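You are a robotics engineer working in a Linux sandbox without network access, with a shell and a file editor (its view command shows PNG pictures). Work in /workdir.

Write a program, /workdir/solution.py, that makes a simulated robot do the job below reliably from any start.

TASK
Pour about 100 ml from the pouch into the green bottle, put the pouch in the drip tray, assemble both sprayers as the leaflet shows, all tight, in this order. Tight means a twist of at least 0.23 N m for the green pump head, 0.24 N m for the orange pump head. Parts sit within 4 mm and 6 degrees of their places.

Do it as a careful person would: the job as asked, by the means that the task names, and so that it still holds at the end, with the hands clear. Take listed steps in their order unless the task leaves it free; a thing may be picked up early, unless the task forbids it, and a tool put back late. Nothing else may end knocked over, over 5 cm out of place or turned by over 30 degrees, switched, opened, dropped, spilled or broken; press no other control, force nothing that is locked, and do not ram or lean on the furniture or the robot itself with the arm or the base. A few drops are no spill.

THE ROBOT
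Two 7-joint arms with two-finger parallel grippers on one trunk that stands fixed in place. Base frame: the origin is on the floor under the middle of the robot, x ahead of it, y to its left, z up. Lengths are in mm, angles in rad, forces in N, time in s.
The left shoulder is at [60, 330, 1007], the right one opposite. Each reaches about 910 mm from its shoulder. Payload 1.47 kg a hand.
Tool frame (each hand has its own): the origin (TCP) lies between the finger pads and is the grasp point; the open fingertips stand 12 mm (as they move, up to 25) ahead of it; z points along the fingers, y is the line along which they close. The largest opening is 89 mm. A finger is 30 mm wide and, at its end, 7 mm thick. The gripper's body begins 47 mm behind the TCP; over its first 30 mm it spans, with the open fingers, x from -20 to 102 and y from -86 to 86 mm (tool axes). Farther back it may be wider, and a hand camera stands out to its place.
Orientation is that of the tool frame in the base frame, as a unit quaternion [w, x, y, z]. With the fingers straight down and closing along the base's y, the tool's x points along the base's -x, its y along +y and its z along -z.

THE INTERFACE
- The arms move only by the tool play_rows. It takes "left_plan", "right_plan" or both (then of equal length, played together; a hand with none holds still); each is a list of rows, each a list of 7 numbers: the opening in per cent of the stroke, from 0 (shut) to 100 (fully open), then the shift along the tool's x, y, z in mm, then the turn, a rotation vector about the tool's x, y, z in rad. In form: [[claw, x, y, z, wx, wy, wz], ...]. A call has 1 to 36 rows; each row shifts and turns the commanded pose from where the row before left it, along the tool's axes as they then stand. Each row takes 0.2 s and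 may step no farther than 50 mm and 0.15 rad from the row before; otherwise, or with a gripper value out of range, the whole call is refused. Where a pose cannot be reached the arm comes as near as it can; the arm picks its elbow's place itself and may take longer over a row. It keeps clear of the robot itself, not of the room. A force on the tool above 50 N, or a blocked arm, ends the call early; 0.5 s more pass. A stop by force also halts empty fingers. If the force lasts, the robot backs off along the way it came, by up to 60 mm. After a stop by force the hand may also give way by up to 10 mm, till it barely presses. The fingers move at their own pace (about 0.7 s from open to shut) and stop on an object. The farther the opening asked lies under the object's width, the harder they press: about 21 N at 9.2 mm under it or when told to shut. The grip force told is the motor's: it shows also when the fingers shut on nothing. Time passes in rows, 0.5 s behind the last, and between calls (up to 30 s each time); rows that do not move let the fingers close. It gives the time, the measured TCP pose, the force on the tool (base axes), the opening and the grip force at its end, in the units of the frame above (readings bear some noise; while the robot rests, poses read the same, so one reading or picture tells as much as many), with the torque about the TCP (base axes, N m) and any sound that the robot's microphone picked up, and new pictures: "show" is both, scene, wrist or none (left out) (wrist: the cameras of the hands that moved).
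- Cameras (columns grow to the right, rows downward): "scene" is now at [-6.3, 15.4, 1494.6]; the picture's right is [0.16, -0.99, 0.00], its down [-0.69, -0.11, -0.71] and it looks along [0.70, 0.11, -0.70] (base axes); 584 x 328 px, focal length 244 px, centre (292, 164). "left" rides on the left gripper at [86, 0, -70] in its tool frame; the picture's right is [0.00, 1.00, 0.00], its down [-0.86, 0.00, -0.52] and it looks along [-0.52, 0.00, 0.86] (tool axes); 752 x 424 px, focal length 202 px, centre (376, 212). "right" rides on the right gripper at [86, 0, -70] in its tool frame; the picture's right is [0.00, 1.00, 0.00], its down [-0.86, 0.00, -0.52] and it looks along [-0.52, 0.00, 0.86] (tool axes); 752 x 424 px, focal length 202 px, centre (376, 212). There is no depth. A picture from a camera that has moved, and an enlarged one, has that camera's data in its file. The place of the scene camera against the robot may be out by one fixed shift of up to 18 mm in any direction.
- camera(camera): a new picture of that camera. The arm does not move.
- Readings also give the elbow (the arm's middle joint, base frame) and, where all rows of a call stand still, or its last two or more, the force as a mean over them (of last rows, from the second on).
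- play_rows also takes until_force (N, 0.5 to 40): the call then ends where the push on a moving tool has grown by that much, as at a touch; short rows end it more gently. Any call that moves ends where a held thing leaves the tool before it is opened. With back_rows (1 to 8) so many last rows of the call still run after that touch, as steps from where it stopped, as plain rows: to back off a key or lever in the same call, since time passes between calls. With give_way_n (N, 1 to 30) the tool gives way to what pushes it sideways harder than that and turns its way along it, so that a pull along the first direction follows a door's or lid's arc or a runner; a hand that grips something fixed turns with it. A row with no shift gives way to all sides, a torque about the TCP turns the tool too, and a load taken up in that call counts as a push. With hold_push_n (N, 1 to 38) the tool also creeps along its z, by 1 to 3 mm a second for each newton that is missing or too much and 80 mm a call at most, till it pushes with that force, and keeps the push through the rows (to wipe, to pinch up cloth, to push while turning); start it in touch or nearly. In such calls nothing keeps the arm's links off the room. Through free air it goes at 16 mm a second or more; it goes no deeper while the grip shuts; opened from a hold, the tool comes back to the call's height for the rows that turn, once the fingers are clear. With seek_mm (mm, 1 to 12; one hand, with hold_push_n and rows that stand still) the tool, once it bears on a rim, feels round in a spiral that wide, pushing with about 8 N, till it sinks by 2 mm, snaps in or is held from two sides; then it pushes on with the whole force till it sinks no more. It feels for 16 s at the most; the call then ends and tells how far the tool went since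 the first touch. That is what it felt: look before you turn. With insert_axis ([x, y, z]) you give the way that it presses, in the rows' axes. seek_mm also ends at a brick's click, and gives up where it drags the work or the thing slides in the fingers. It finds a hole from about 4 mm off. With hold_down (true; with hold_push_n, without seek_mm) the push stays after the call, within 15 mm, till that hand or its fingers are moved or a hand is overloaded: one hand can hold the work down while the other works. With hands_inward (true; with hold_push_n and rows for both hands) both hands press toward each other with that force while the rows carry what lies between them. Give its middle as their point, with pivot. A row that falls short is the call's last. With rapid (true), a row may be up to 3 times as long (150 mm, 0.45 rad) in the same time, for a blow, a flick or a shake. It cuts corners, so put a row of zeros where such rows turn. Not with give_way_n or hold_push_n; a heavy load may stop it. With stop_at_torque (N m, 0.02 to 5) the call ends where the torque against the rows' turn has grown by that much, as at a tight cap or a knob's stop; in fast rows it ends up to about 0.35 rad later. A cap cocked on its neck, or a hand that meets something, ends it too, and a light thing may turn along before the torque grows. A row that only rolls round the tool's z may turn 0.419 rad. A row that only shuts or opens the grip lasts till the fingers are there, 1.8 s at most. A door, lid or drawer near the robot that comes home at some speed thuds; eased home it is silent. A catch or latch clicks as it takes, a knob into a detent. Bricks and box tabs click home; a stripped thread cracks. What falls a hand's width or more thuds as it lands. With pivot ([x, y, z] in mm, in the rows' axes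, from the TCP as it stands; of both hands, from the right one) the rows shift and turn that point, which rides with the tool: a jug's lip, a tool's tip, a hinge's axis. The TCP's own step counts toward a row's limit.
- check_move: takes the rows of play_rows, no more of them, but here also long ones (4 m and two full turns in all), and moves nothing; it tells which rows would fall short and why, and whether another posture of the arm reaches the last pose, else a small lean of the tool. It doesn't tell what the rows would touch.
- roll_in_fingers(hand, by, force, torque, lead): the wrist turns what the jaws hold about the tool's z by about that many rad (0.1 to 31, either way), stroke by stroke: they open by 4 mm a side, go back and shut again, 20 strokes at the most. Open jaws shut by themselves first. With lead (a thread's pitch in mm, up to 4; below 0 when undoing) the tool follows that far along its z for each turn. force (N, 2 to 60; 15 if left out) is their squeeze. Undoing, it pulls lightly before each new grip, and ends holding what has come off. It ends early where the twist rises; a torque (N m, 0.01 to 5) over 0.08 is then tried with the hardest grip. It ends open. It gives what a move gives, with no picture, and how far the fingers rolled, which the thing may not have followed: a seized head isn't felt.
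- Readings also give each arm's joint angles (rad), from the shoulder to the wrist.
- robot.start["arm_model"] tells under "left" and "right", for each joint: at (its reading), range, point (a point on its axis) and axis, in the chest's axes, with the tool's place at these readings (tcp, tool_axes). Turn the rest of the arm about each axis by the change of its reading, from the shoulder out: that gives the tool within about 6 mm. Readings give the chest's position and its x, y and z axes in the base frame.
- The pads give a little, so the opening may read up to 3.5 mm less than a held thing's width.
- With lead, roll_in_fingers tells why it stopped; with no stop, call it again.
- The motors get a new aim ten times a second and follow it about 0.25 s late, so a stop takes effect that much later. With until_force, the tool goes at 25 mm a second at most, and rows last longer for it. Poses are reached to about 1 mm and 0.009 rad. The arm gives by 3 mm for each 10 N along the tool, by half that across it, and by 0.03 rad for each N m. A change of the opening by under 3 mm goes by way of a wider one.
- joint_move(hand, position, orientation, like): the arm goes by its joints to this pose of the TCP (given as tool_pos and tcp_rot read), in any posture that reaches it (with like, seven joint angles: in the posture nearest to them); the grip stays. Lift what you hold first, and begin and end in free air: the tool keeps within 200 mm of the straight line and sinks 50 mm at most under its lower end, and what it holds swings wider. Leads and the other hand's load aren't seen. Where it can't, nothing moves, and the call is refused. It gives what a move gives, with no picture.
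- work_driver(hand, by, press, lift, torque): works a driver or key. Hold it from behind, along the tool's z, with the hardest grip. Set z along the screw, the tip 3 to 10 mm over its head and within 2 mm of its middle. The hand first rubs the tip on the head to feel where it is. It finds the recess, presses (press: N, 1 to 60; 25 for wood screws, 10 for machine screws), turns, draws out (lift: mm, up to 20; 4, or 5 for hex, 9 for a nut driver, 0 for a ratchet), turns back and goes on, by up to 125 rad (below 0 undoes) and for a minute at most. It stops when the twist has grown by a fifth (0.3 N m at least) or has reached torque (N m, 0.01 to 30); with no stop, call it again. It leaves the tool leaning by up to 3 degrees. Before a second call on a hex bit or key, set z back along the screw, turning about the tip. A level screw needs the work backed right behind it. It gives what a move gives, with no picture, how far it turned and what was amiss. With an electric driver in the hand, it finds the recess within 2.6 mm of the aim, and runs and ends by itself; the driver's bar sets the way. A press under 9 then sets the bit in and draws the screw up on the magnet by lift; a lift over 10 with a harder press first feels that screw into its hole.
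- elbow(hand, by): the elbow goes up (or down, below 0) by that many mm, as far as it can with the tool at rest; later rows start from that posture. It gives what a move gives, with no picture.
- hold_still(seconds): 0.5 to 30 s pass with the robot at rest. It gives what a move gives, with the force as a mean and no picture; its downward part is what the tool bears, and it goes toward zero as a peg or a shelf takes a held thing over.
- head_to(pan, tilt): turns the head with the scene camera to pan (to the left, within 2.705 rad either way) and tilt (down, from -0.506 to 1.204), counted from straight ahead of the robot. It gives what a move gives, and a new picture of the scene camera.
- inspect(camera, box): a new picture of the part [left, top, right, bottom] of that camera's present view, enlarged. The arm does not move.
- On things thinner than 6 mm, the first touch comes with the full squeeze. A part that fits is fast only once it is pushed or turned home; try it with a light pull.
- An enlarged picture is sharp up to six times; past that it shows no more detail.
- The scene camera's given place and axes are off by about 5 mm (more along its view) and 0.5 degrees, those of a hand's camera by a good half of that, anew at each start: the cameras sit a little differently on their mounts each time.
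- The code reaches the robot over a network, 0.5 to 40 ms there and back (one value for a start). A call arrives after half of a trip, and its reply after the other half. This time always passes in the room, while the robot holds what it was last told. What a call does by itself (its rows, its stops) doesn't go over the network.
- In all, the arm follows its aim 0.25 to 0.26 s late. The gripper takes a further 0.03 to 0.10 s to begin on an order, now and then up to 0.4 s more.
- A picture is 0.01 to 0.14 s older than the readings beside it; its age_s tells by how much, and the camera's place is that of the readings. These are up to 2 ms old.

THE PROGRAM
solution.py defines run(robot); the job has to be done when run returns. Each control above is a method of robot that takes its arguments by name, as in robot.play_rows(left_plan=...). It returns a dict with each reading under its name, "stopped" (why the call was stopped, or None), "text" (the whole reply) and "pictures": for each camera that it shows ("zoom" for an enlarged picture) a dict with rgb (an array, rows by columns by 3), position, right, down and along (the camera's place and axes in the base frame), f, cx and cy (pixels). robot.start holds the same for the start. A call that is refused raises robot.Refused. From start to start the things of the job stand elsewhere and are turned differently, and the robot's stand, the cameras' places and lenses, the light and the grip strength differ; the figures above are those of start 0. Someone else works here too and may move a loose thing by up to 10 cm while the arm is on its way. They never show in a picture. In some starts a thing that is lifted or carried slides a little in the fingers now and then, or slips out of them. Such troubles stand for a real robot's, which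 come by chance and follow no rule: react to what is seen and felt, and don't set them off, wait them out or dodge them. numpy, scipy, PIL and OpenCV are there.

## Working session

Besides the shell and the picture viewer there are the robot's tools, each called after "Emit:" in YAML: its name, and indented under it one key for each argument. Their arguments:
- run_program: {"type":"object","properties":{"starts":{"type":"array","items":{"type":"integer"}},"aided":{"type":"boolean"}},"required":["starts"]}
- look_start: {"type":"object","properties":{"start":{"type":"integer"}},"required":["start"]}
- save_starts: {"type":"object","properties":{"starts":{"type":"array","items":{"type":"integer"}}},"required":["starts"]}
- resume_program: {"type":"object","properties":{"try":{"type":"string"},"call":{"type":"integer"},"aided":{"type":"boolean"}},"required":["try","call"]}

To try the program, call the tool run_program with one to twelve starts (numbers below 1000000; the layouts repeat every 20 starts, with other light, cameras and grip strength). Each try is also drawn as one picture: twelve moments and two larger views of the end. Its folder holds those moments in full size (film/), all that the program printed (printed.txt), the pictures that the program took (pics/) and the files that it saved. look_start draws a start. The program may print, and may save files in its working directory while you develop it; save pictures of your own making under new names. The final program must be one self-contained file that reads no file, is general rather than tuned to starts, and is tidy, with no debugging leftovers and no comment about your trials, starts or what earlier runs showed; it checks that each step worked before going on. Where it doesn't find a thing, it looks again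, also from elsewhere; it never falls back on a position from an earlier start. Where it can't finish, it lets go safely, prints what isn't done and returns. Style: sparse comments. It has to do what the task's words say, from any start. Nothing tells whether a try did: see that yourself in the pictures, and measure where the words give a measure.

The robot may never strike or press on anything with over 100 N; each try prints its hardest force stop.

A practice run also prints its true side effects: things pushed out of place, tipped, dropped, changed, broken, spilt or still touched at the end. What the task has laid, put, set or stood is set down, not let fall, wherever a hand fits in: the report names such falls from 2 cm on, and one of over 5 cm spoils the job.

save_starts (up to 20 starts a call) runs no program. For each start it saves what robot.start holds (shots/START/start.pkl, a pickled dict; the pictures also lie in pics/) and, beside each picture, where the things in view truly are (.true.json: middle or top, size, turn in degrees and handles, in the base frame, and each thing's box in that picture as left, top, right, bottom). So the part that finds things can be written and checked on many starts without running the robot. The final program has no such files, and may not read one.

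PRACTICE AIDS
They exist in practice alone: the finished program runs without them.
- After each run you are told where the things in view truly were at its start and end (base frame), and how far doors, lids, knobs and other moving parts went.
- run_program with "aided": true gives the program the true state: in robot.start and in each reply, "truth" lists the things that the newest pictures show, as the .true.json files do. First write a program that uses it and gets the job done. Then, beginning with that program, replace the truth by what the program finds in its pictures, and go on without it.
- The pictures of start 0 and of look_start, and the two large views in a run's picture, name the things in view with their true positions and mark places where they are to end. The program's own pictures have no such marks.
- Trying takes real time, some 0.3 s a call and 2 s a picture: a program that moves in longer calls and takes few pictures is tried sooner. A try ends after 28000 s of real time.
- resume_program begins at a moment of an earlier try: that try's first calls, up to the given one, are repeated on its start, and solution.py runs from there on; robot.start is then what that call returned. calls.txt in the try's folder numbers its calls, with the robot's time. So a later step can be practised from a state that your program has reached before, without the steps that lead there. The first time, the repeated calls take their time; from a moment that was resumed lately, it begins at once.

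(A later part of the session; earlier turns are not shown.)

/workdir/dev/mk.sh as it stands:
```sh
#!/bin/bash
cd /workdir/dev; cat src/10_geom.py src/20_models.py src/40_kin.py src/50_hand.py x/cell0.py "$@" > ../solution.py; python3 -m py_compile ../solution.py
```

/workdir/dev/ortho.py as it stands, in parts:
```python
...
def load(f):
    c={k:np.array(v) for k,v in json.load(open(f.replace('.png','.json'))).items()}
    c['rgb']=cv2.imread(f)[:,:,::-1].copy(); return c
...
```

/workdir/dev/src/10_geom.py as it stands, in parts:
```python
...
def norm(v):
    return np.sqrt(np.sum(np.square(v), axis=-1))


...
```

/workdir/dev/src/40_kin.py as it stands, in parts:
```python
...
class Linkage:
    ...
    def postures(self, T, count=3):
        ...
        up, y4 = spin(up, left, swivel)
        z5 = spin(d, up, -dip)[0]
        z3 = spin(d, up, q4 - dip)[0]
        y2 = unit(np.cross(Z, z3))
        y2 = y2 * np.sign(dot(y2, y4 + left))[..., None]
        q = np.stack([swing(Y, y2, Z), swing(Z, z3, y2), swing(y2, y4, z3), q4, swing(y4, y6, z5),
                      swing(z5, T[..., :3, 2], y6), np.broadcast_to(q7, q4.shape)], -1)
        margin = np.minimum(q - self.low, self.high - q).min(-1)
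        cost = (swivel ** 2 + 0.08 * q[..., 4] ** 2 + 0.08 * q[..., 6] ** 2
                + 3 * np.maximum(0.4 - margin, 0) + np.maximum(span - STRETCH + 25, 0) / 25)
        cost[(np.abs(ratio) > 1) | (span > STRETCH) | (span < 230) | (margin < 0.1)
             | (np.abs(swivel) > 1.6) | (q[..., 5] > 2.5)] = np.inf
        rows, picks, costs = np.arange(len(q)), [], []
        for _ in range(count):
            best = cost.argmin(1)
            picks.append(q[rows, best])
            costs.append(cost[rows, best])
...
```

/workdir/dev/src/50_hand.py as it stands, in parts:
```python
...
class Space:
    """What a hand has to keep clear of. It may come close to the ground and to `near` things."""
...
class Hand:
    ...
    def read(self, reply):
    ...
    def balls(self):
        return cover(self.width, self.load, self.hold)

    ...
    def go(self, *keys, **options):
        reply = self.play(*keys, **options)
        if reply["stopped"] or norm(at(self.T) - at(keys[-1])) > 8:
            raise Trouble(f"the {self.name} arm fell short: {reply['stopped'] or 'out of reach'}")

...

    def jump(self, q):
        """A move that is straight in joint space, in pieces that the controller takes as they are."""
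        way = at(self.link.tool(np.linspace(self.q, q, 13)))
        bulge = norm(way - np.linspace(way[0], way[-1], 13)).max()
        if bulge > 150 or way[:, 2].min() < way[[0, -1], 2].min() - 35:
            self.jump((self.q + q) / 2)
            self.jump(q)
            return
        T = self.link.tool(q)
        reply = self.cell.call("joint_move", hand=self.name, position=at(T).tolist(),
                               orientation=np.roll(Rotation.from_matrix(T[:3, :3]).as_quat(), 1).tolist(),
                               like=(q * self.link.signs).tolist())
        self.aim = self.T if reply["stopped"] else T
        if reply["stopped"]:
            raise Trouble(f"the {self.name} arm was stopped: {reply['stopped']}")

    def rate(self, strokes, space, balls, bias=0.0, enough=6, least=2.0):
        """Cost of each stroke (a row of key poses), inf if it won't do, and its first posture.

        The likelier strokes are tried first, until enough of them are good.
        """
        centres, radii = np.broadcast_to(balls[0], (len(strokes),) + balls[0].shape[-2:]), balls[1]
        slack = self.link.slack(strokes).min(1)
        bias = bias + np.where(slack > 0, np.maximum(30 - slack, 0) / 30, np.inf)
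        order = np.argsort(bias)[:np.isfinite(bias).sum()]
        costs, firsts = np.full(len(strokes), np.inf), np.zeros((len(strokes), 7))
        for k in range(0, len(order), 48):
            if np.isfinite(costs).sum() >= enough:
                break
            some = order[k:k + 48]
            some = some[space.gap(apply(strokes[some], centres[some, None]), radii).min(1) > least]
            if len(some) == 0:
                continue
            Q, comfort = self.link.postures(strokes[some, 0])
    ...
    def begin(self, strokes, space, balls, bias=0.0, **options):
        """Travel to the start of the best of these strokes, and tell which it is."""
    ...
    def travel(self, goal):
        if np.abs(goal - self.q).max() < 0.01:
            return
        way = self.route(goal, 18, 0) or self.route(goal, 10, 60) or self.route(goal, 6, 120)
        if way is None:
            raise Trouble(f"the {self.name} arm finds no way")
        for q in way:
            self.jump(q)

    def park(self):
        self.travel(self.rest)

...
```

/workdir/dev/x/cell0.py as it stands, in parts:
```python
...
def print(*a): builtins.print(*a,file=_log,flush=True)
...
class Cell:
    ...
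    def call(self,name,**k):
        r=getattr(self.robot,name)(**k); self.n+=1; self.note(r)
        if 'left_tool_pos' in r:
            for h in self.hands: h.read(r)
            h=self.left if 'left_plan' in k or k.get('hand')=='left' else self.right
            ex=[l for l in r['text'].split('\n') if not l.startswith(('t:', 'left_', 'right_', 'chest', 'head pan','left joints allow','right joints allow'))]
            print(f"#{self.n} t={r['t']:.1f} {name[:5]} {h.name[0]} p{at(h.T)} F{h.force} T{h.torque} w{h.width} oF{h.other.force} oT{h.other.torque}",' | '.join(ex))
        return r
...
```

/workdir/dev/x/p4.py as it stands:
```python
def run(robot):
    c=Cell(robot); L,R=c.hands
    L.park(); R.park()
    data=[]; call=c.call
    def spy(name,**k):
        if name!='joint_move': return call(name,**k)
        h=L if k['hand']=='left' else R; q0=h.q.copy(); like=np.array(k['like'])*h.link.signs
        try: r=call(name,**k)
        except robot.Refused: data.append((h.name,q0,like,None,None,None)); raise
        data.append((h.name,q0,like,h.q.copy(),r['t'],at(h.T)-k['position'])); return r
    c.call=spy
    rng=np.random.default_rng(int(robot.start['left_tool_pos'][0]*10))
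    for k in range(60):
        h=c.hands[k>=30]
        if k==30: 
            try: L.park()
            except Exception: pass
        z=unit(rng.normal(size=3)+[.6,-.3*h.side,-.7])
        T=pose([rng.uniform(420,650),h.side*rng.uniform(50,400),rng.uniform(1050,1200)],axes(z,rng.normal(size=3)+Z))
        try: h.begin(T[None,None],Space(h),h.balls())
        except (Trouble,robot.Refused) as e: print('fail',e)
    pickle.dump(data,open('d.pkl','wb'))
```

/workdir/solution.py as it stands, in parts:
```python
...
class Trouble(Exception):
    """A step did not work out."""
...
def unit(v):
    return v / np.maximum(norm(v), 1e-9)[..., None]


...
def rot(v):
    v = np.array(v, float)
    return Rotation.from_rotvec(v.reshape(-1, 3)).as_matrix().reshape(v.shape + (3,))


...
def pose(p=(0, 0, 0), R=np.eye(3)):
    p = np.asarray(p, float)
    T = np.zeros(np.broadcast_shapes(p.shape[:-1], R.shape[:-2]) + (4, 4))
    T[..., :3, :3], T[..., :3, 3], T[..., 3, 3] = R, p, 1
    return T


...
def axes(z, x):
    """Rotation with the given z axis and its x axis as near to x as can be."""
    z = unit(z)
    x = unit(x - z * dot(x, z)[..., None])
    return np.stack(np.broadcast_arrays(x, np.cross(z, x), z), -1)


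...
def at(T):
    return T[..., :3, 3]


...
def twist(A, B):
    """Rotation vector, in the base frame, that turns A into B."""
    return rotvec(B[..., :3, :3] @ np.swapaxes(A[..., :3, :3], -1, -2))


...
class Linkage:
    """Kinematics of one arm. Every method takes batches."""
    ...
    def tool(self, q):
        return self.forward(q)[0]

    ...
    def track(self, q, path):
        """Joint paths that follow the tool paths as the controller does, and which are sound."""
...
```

View /workdir/runs/017_start1/film.png

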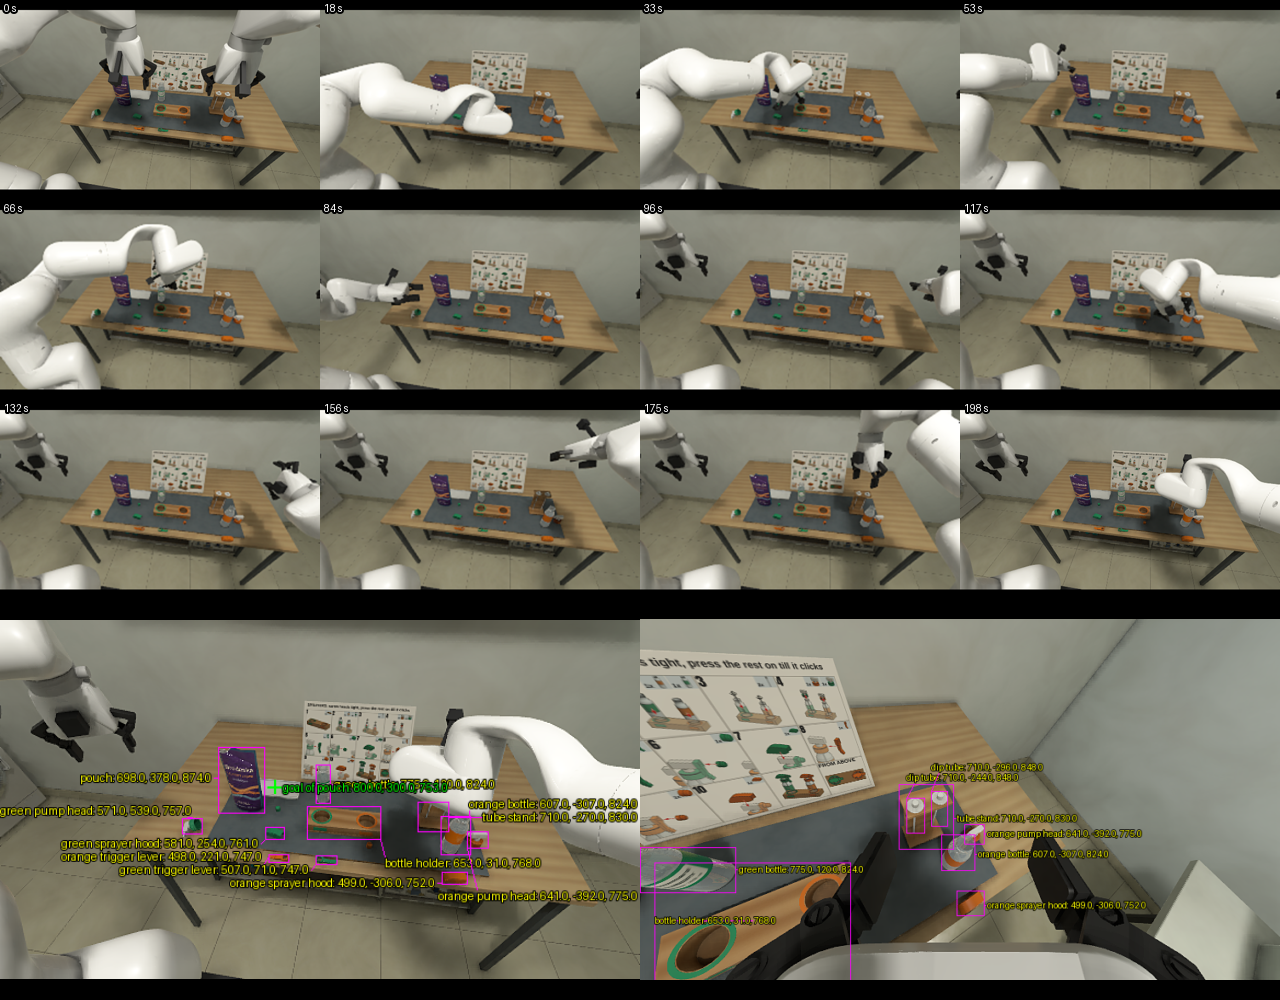

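```bash
cd /workdir/dev; python3 - <<'EOF'
p='src/50_hand.py'; s=open(p).read()
s=s.replace('''        if bulge > 150 or way[:, 2].min() < way[[0, -1], 2].min() - 35:''','''        awkward = q[5] < 0 and norm(q - self.q) > 0.7
        if awkward or bulge > 150 or way[:, 2].min() < way[[0, -1], 2].min() - 35:''')
open(p,'w').write(s)
p='src/40_kin.py'; s=open(p).read()
s=s.replace("cost = (swivel ** 2 + 0.08 * q[..., 4] ** 2 + 0.08 * q[..., 6] ** 2","cost = (swivel ** 2 + q ** 2 @ [0, 0, 0.2, 0, 0.08, 0, 0.08]")
open(p,'w').write(s)
p='x/p4.py'; s=open(p).read()
s=s.replace("rng.normal(size=3)+[.6,-.3*h.side,-.7]","rng.normal(size=3)*[.4,.6,.3]+[.6,-.3*h.side,-.3]").replace("rng.normal(size=3)+Z","rng.normal(size=3)*.6+Z").replace("range(60)","range(80)").replace("k>=30","k>=40").replace("k==30","k==40").replace("uniform(1050,1200)","uniform(930,1150)")
open(p,'w').write(s)
EOF
./mk.sh x/p4.py
```

```text
(no output)
```

Emit:
run_program:
  starts: [1,9]
  aided: true

```text
start 1: the program crashed; ended at 1510 s after 1164 calls; force stops 0; side effects: none; picture: runs/018_start1/film.png
truly, at the start (base frame, mm): pouch middle [698.0, 378.0, 874.0], turned 85.0 degrees; green bottle middle [775.0, 120.0, 824.0], turned -78.0 degrees; spray drip top [800.0, 300.0, 753.0], turned -90.0 degrees; bottle holder middle [653.0, 31.0, 768.0], turned -89.0 degrees; dip tube middle [710.0, -244.0, 848.0], turned -90.0 degrees; orange bottle middle [607.0, -307.0, 824.0], turned 68.0 degrees; dip tube middle [710.0, -296.0, 848.0], turned -90.0 degrees; green pump head middle [571.0, 539.0, 757.0], turned -166.0 degrees; green trigger lever middle [507.0, 71.0, 747.0], turned -95.0 degrees; green nozzle middle [694.0, 270.0, 757.0], turned 97.0 degrees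; green sprayer hood middle [581.0, 254.0, 761.0], turned -105.0 degrees; orange pump head middle [641.0, -392.0, 775.0], turned 97.0 degrees; orange trigger lever middle [498.0, 221.0, 747.0], turned 93.0 degrees; orange nozzle middle [577.0, -57.0, 757.0], turned -18.0 degrees; orange sprayer hood middle [499.0, -306.0, 752.0], turned -87.0 degrees
truly, at the end (base frame, mm): pouch middle [698.0, 378.0, 874.0], turned 85.0 degrees; green bottle middle [775.0, 120.0, 824.0], turned -78.0 degrees; spray drip top [800.0, 300.0, 753.0], turned -90.0 degrees; bottle holder middle [653.0, 31.0, 768.0], turned -89.0 degrees; dip tube middle [710.0, -244.0, 848.0], turned -90.0 degrees; orange bottle middle [607.0, -307.0, 824.0], turned 68.0 degrees; dip tube middle [710.0, -296.0, 848.0], turned -90.0 degrees; green pump head middle [571.0, 539.0, 757.0], turned -166.0 degrees; green trigger lever middle [507.0, 71.0, 747.0], turned -95.0 degrees; green nozzle middle [694.0, 270.0, 757.0], turned 97.0 degrees; green sprayer hood middle [581.0, 254.0, 761.0], turned -105.0 degrees; orange pump head middle [641.0, -392.0, 775.0], turned 97.0 degrees; orange trigger lever middle [498.0, 221.0, 747.0], turned 93.0 degrees; orange nozzle middle [577.0, -57.0, 757.0], turned -18.0 degrees; orange sprayer hood middle [499.0, -306.0, 752.0], turned -87.0 degrees; tube stand middle [710.0, -270.0, 830.0], turned -90.0 degrees
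e,**k)
           ~~~~^^^^^^^^^^
  File "solution.py", line 697, in call
    print(f"#{self.n} t={r['t']:.1f} {name[:5]} {h.name[0]} p{at(h.T)} F{h.force} T{h.torque} w{h.width} oF{h.other.force} oT{h.other.torque}",' | '.join(ex))
                                                             ^^^^^^^^^
    return array2string(a, max_line_width, precision, suppress_small, ' ', "")
    return _array2string(a, options, separator, prefix)
    return f(self, *args, **kwargs)
    format_function = _get_format_function(data, **options)
    return formatdict['float']()
           ~~~~~~~~~~~~~~~~~~~^^
    'float': lambda: FloatingFormat(
                     ~~~~~~~~~~~~~~^
        data, precision, floatmode, suppress, sign, legacy=legacy),
        ^^^^^^^^^^^^^^^^^^^^^^^^^^^^^^^^^^^^^^^^^^^^^^^^^^^^^^^^^^
    self.fillFormat(data)
    ~~~~~~~~~~~~~~~^^^^^^
    max_val = np.max(abs_non_zero)
    return _wrapreduction(a, np.maximum, 'max', axis, None, out,
                          keepdims=keepdims, initial=initial, where=where)
RecursionError: maximum recursion depth exceeded

start 9: the program crashed; ended at 1343 s after 1176 calls; force stops 0; side effects: none; picture: runs/018_start9/film.png
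truly, at the start (base frame, mm): pouch middle [661.0, 316.0, 874.0], turned -93.0 degrees; green bottle middle [694.0, 208.0, 824.0], turned -90.0 degrees; bottle holder middle [814.0, -60.0, 768.0], turned 94.0 degrees; dip tube middle [715.0, -246.0, 848.0], turned -90.0 degrees; orange bottle middle [656.0, -367.0, 824.0], turned -25.0 degrees; dip tube middle [715.0, -298.0, 848.0], turned -90.0 degrees; green pump head middle [537.0, 253.0, 775.0], turned 44.0 degrees; green trigger lever middle [615.0, -188.0, 756.0], turned -133.0 degrees; green nozzle middle [666.0, 26.0, 757.0], turned 2.0 degrees; green sprayer hood middle [683.0, 135.0, 761.0], turned -100.0 degrees; orange pump head middle [695.0, -39.0, 775.0], turned 109.0 degrees; orange trigger lever middle [592.0, 17.0, 756.0], turned -88.0 degrees; orange nozzle middle [510.0, -139.0, 748.0], turned -168.0 degrees; orange sprayer hood middle [535.0, -226.0, 761.0], turned -16.0 degrees
truly, at the end (base frame, mm): pouch middle [661.0, 316.0, 874.0], turned -93.0 degrees; green bottle middle [694.0, 208.0, 824.0], turned -90.0 degrees; spray drip top [800.0, 260.0, 753.0], turned 76.0 degrees; bottle holder middle [814.0, -60.0, 768.0], turned 94.0 degrees; dip tube middle [715.0, -246.0, 848.0], turned -90.0 degrees; orange bottle middle [656.0, -367.0, 824.0], turned -25.0 degrees; dip tube middle [715.0, -298.0, 848.0], turned -90.0 degrees; green pump head middle [537.0, 253.0, 775.0], turned 44.0 degrees; green trigger lever middle [615.0, -188.0, 756.0], turned -133.0 degrees; green nozzle middle [666.0, 26.0, 757.0], turned 2.0 degrees; green sprayer hood middle [683.0, 135.0, 761.0], turned -100.0 degrees; orange pump head middle [695.0, -39.0, 775.0], turned 109.0 degrees; orange trigger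 lever middle [592.0, 17.0, 756.0], turned -88.0 degrees; orange nozzle middle [510.0, -139.0, 748.0], turned -168.0 degrees; orange sprayer hood middle [535.0, -226.0, 761.0], turned -16.0 degrees; tube stand middle [715.0, -272.0, 830.0], turned -90.0 degrees
e,**k)
           ~~~~^^^^^^^^^^
  File "solution.py", line 697, in call
    print(f"#{self.n} t={r['t']:.1f} {name[:5]} {h.name[0]} p{at(h.T)} F{h.force} T{h.torque} w{h.width} oF{h.other.force} oT{h.other.torque}",' | '.join(ex))
                                                             ^^^^^^^^^
    return array2string(a, max_line_width, precision, suppress_small, ' ', "")
    return _array2string(a, options, separator, prefix)
    return f(self, *args, **kwargs)
    format_function = _get_format_function(data, **options)
    return formatdict['float']()
           ~~~~~~~~~~~~~~~~~~~^^
    'float': lambda: FloatingFormat(
                     ~~~~~~~~~~~~~~^
        data, precision, floatmode, suppress, sign, legacy=legacy),
        ^^^^^^^^^^^^^^^^^^^^^^^^^^^^^^^^^^^^^^^^^^^^^^^^^^^^^^^^^^
    self.fillFormat(data)
    ~~~~~~~~~~~~~~~^^^^^^
    max_val = np.max(abs_non_zero)
    return _wrapreduction(a, np.maximum, 'max', axis, None, out,
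                          keepdims=keepdims, initial=initial, where=where)
RecursionError: maximum recursion depth exceeded
```

```bash
cd /workdir; cat > dev/x/dbg3.py <<EOF
import pickle,numpy as np,glob,sys
np.set_printoptions(precision=2,suppress=True,linewidth=200)
d=sum((pickle.load(open(f,'rb')) for f in glob.glob('runs/'+sys.argv[1]+'*/d.pkl')),[])
print(len(d),sum(x[2][5]<0 for x in d))
for n,q0,like,q,t,e in d:
    if q is None: print('REF',n,q0,like)
    elif np.abs(q-like)[[1,3,4,5,6]].max()>.1: print('DIFF',n,q0,like,q)
EOF
python3 dev/x/dbg3.py 018
```

```text
0 0
```

```bash
cd /workdir; for s in 1 9; do python3 - <<EOF
import re
L=open('runs/018_start$s/log.txt').read().split('\n')
print(sum('found no way' in l for l in L),'refusals')
k=[i for i,l in enumerate(L) if l.startswith('#%d '%({1:1164,9:1176}[$s]-990))][0]
for l in L[k:k+26]: print(l[:50])
EOF
done
```

```text
1 refusals
#174 t=256.2 joint r p[ 446.1 -389.3 1134.3] F[ 0.
#175 t=258.5 joint r p[ 578.7 -313.8  975.7] F[0.5
#176 t=259.6 joint r p[ 591.6 -267.4  984.6] F[ 0.
#177 t=260.7 joint r p[ 586.5 -203.1 1011.3] F[-0.
#178 t=261.9 joint r p[ 554.5 -129.9 1049.5] F[-1.
#179 t=263.0 joint r p[ 490.   -58.3 1093. ] F[-0.
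#180 t=264.0 joint r p[ 506.5  -74.2 1099.1] F[ 0.
#181 t=265.0 joint r p[ 515.   -83.  1100.7] F[-0.
#182 t=266.4 joint r p[ 521.9  -91.7 1101. ] F[ 0.
#183 t=267.4 joint r p[ 528.  -101.5 1100.8] F[ 1.
#184 t=268.7 joint r p[ 534.4 -111.4 1100.3] F[-0.
#185 t=270.0 joint r p[ 539.7 -122.5 1099.2] F[-0.
#186 t=271.3 joint r p[ 541.7 -127.5 1098.2] F[-0.
#187 t=272.5 joint r p[ 543.5 -131.  1097.4] F[ 0.
#188 t=273.8 joint r p[ 543.7 -131.7 1097.6] F[-0.
#189 t=275.1 joint r p[ 543.7 -132.8 1096.5] F[-0.
#190 t=276.3 joint r p[ 543.7 -132.7 1096.6] F[ 0.
#191 t=277.6 joint r p[ 543.7 -132.7 1096.6] F[-0.
#192 t=278.9 joint r p[ 543.7 -132.7 1096.6] F[ 0.
#193 t=280.1 joint r p[ 543.7 -132.7 1096.6] F[-0.
#194 t=281.4 joint r p[ 543.7 -132.7 1096.6] F[-0.
#195 t=282.7 joint r p[ 543.7 -132.7 1096.6] F[ 1.
#196 t=283.9 joint r p[ 543.7 -132.7 1096.6] F[-0.
#197 t=285.2 joint r p[ 543.7 -132.7 1096.6] F[ 0.
#198 t=286.5 joint r p[ 543.7 -132.7 1096.6] F[-0.
#199 t=287.7 joint r p[ 543.7 -132.7 1096.6] F[-0.
0 refusals
#186 t=298.6 joint r p[ 447.9 -134.8 1133.3] F[ 0.
#187 t=299.9 joint r p[ 423.6 -119.  1045.9] F[ 0.
#188 t=300.9 joint r p[ 462.7 -141.7 1076. ] F[-0.
#189 t=302.0 joint r p[ 502.8 -166.1 1081.6] F[ 0.
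#190 t=303.0 joint r p[ 541.1 -187.9 1066.3] F[0.4
#191 t=304.0 joint r p[ 574.7 -204.7 1038.9] F[0.4
#192 t=306.3 joint r p[620.1 -75.9 915.3] F[ 0.5 -
#193 t=308.5 joint r p[ 514.3  -61.6 1095.1] F[0.5
#194 t=310.6 joint r p[520.3  10.9 942.9] F[-0.4  
#195 t=311.6 joint r p[541.4  15.7 976.3] F[1.  0.
#196 t=312.7 joint r p[ 570.7   -4.9 1023.1] F[-0.
#197 t=313.7 joint r p[ 599.3  -52.5 1074.3] F[ 0.
#198 t=314.8 joint r p[ 609.3  -85.2 1100.7] F[0.4
#199 t=315.8 joint r p[ 613.  -103.8 1112.1] F[-0.
#200 t=316.9 joint r p[ 614.5 -113.9 1117.1] F[-0.
#201 t=317.9 joint r p[ 615.2 -119.  1120. ] F[ 0.
#202 t=318.9 joint r p[ 615.3 -122.2 1120.6] F[0.4
#203 t=320.1 joint r p[ 615.2 -123.8 1122.2] F[ 0.
#204 t=321.2 joint r p[ 615.2 -125.  1121.9] F[-0.
#205 t=322.2 joint r p[ 615.2 -124.8 1122. ] F[ 1.
#206 t=323.3 joint r p[ 615.2 -124.8 1122. ] F[ 0.
#207 t=324.4 joint r p[ 615.2 -124.8 1122. ] F[0.5
#208 t=325.4 joint r p[ 615.2 -124.8 1122. ] F[ 0.
#209 t=326.4 joint r p[ 615.2 -124.8 1122. ] F[ 0.
#210 t=327.5 joint r p[ 615.2 -124.9 1122. ] F[-1.
#211 t=328.6 joint r p[ 615.2 -124.9 1122. ] F[ 0.
```

```bash
cd /workdir/dev; python3 - <<'EOF'
p='src/50_hand.py'; s=open(p).read()
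a=s.index("    def jump(self, q):"); b=s.index("    def rate(")
s=s[:a]+'''    def jump(self, q):
        """Go to a posture by the joints, and tell whether the controller took the order."""
        T = self.link.tool(q)
        try:
            reply = self.cell.call(
                "joint_move", hand=self.name, position=at(T).tolist(), like=(q * self.link.signs).tolist(),
                orientation=np.roll(Rotation.from_matrix(T[:3, :3]).as_quat(), 1).tolist())
        except self.cell.robot.Refused:
            return False
        self.aim = self.T if reply["stopped"] else T
        if reply["stopped"]:
            raise Trouble(f"the {self.name} arm was stopped: {reply['stopped']}")
        return True

    def sweep(self, start, end):
        """Take the tool along a way that is straight in joint space.

        joint_move keeps to such a way only if it is short and the wrist isn't bent back.
        """
        path = self.link.tool(np.linspace(start, end, 13))
        way = at(path)
        if end[5] > 0.1 or start[5] > 0.8:
            bulge = norm(way - np.linspace(way[0], way[-1], 13)).max()
            if end[5] <= 0.1 or bulge > 150 or way[:, 2].min() < way[[0, -1], 2].min() - 35:
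                self.sweep(start, (start + end) / 2)
                self.sweep((start + end) / 2, end)
                return
            if self.jump(end):
                return
        rows = max(norm(np.diff(way, axis=0)).max() / 44, norm(twist(path[:-1], path[1:])).max() / 0.135)
        self.go(*self.link.tool(np.linspace(start, end, int(12 * rows) + 2)[1:]), step=49, angle=0.148)

'''+s[b:]
s=s.replace('''        for q in way:
            self.jump(q)
''','''        for start, end in zip([self.q] + way, way):
            self.sweep(start, end)
''')
open(p,'w').write(s)
p='x/cell0.py'; s=open(p).read()
s=s.replace("        r=getattr(self.robot,name)(**k); self.n+=1","        assert self.n<400\n        r=getattr(self.robot,name)(**k); self.n+=1")
open(p,'w').write(s)
EOF
cat > x/p4.py <<'EOF'
def run(robot):
    c=Cell(robot); L,R=c.hands
    L.park(); R.park()
    data=[]; call=c.call; sw=Hand.sweep; cur=[]
    def sweep(h,a,b): cur[:]=[a,b]; sw(h,a,b)
    Hand.sweep=sweep
    def spy(name,**k):
        h=L if k.get('hand')=='left' or 'left_plan' in k else R; q0=h.q.copy(); aim=h.aim
        try: r=call(name,**k)
        except robot.Refused: data.append((name,h.name,q0,*cur,None,None,aim,k)); raise
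        data.append((name,h.name,q0,*cur,h.q.copy(),r['t'],aim,k)); pickle.dump(data,open('d.pkl','wb')); return r
    c.call=spy
    rng=np.random.default_rng(int(robot.start['left_tool_pos'][0]*10))
    for k in range(80):
        h=c.hands[k>=40]
        if k==40: 
            try: L.park()
            except Exception: pass
        z=unit(rng.normal(size=3)*[.4,.6,.3]+[.6,-.3*h.side,-.3])
        T=pose([rng.uniform(420,650),h.side*rng.uniform(50,400),rng.uniform(930,1150)],axes(z,rng.normal(size=3)*.6+Z))
        try: h.begin(T[None,None],Space(h),h.balls())
        except (Trouble,robot.Refused) as e: print('fail',e)
EOF
./mk.sh x/p4.py
cat > x/dbg3.py <<'EOF'
import os,sys,glob; os.chdir('/workdir/tmp')
exec(open('/workdir/solution.py').read()); print=builtins.print
s0=pickle.load(open('/workdir/shots/1/start.pkl','rb'))
K={n:Linkage(s0['arm_model'][n],s0['chest position']) for n in ('left','right')}
d=sum((pickle.load(open(f,'rb')) for f in glob.glob('/workdir/runs/'+sys.argv[1]+'*/d.pkl')),[])
print(len(d),sum(x[0]=='play_rows' for x in d))
E=[]
for name,n,q0,a,b,q,t,aim,k in d:
    if q is None: print('REF',n,q0,b); continue
    dev=norm(K[n].balls(q)[0]-K[n].balls(b)[0])[:5].max()
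    if name=='play_rows':
        P=[aim]
        for r in k[n+'_plan']: P.append(P[-1]@pose(r[1:4],rot(r[4:])))
        p=K[n].track(q0[None],np.array(P)[None])[0][0,-1]
        dp=norm(K[n].balls(q)[0]-K[n].balls(p)[0])[:5].max(); E.append((dev,dp))
        if dev>40: print('ROWS',n[0],q0,b,q,round(dev),round(dp))
    elif dev>10: print('JM',n,q0,b,q,round(dev))
print(np.percentile(E,[50,75,90,100],axis=0))
EOF
```

```text
(no output)
```

Emit:
run_program:
  starts: [1,9]
  aided: true

```text
start 1: the program ran to its end; ended at 371 s after 151 calls; force stops 0; side effects: none; picture: runs/019_start1/film.png
truly, at the start (base frame, mm): pouch middle [698.0, 378.0, 874.0], turned 85.0 degrees; green bottle middle [775.0, 120.0, 824.0], turned -78.0 degrees; spray drip top [800.0, 300.0, 753.0], turned -90.0 degrees; bottle holder middle [653.0, 31.0, 768.0], turned -89.0 degrees; dip tube middle [710.0, -244.0, 848.0], turned -90.0 degrees; orange bottle middle [607.0, -307.0, 824.0], turned 68.0 degrees; dip tube middle [710.0, -296.0, 848.0], turned -90.0 degrees; green pump head middle [571.0, 539.0, 757.0], turned -166.0 degrees; green trigger lever middle [507.0, 71.0, 747.0], turned -95.0 degrees; green nozzle middle [694.0, 270.0, 757.0], turned 97.0 degrees; green sprayer hood middle [581.0, 254.0, 761.0], turned -105.0 degrees; orange pump head middle [641.0, -392.0, 775.0], turned 97.0 degrees; orange trigger lever middle [498.0, 221.0, 747.0], turned 93.0 degrees; orange nozzle middle [577.0, -57.0, 757.0], turned -18.0 degrees; orange sprayer hood middle [499.0, -306.0, 752.0], turned -87.0 degrees
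truly, at the end (base frame, mm): pouch middle [698.0, 378.0, 874.0], turned 85.0 degrees; green bottle middle [775.0, 120.0, 824.0], turned -78.0 degrees; spray drip top [800.0, 300.0, 753.0], turned -90.0 degrees; bottle holder middle [653.0, 31.0, 768.0], turned -89.0 degrees; dip tube middle [710.0, -244.0, 848.0], turned -90.0 degrees; orange bottle middle [607.0, -307.0, 824.0], turned 68.0 degrees; dip tube middle [710.0, -296.0, 848.0], turned -90.0 degrees; green pump head middle [571.0, 539.0, 757.0], turned -166.0 degrees; green trigger lever middle [507.0, 71.0, 747.0], turned -95.0 degrees; green nozzle middle [694.0, 270.0, 757.0], turned 97.0 degrees; green sprayer hood middle [581.0, 254.0, 761.0], turned -105.0 degrees; orange pump head middle [641.0, -392.0, 775.0], turned 97.0 degrees; orange trigger lever middle [498.0, 221.0, 747.0], turned 93.0 degrees; orange nozzle middle [577.0, -57.0, 757.0], turned -18.0 degrees; orange sprayer hood middle [499.0, -306.0, 752.0], turned -87.0 degrees; tube stand middle [710.0, -270.0, 830.0], turned -90.0 degrees

start 9: the program ran to its end; ended at 386 s after 146 calls; force stops 0; side effects: none; picture: runs/019_start9/film.png
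truly, at the start (base frame, mm): pouch middle [661.0, 316.0, 874.0], turned -93.0 degrees; green bottle middle [694.0, 208.0, 824.0], turned -90.0 degrees; bottle holder middle [814.0, -60.0, 768.0], turned 94.0 degrees; dip tube middle [715.0, -246.0, 848.0], turned -90.0 degrees; orange bottle middle [656.0, -367.0, 824.0], turned -25.0 degrees; dip tube middle [715.0, -298.0, 848.0], turned -90.0 degrees; green pump head middle [537.0, 253.0, 775.0], turned 44.0 degrees; green trigger lever middle [615.0, -188.0, 756.0], turned -133.0 degrees; green nozzle middle [666.0, 26.0, 757.0], turned 2.0 degrees; green sprayer hood middle [683.0, 135.0, 761.0], turned -100.0 degrees; orange pump head middle [695.0, -39.0, 775.0], turned 109.0 degrees; orange trigger lever middle [592.0, 17.0, 756.0], turned -88.0 degrees; orange nozzle middle [510.0, -139.0, 748.0], turned -168.0 degrees; orange sprayer hood middle [535.0, -226.0, 761.0], turned -16.0 degrees
truly, at the end (base frame, mm): pouch middle [661.0, 316.0, 874.0], turned -93.0 degrees; green bottle middle [694.0, 208.0, 824.0], turned -90.0 degrees; spray drip top [800.0, 260.0, 753.0], turned 76.0 degrees; bottle holder middle [814.0, -60.0, 768.0], turned 94.0 degrees; dip tube middle [715.0, -246.0, 848.0], turned -90.0 degrees; orange bottle middle [656.0, -367.0, 824.0], turned -25.0 degrees; dip tube middle [715.0, -298.0, 848.0], turned -90.0 degrees; green pump head middle [537.0, 253.0, 775.0], turned 44.0 degrees; green trigger lever middle [615.0, -188.0, 756.0], turned -133.0 degrees; green nozzle middle [666.0, 26.0, 757.0], turned 2.0 degrees; green sprayer hood middle [683.0, 135.0, 761.0], turned -100.0 degrees; orange pump head middle [695.0, -39.0, 775.0], turned 109.0 degrees; orange trigger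 lever middle [592.0, 17.0, 756.0], turned -88.0 degrees; orange nozzle middle [510.0, -139.0, 748.0], turned -168.0 degrees; orange sprayer hood middle [535.0, -226.0, 761.0], turned -16.0 degrees; tube stand middle [715.0, -272.0, 830.0], turned -90.0 degrees
```

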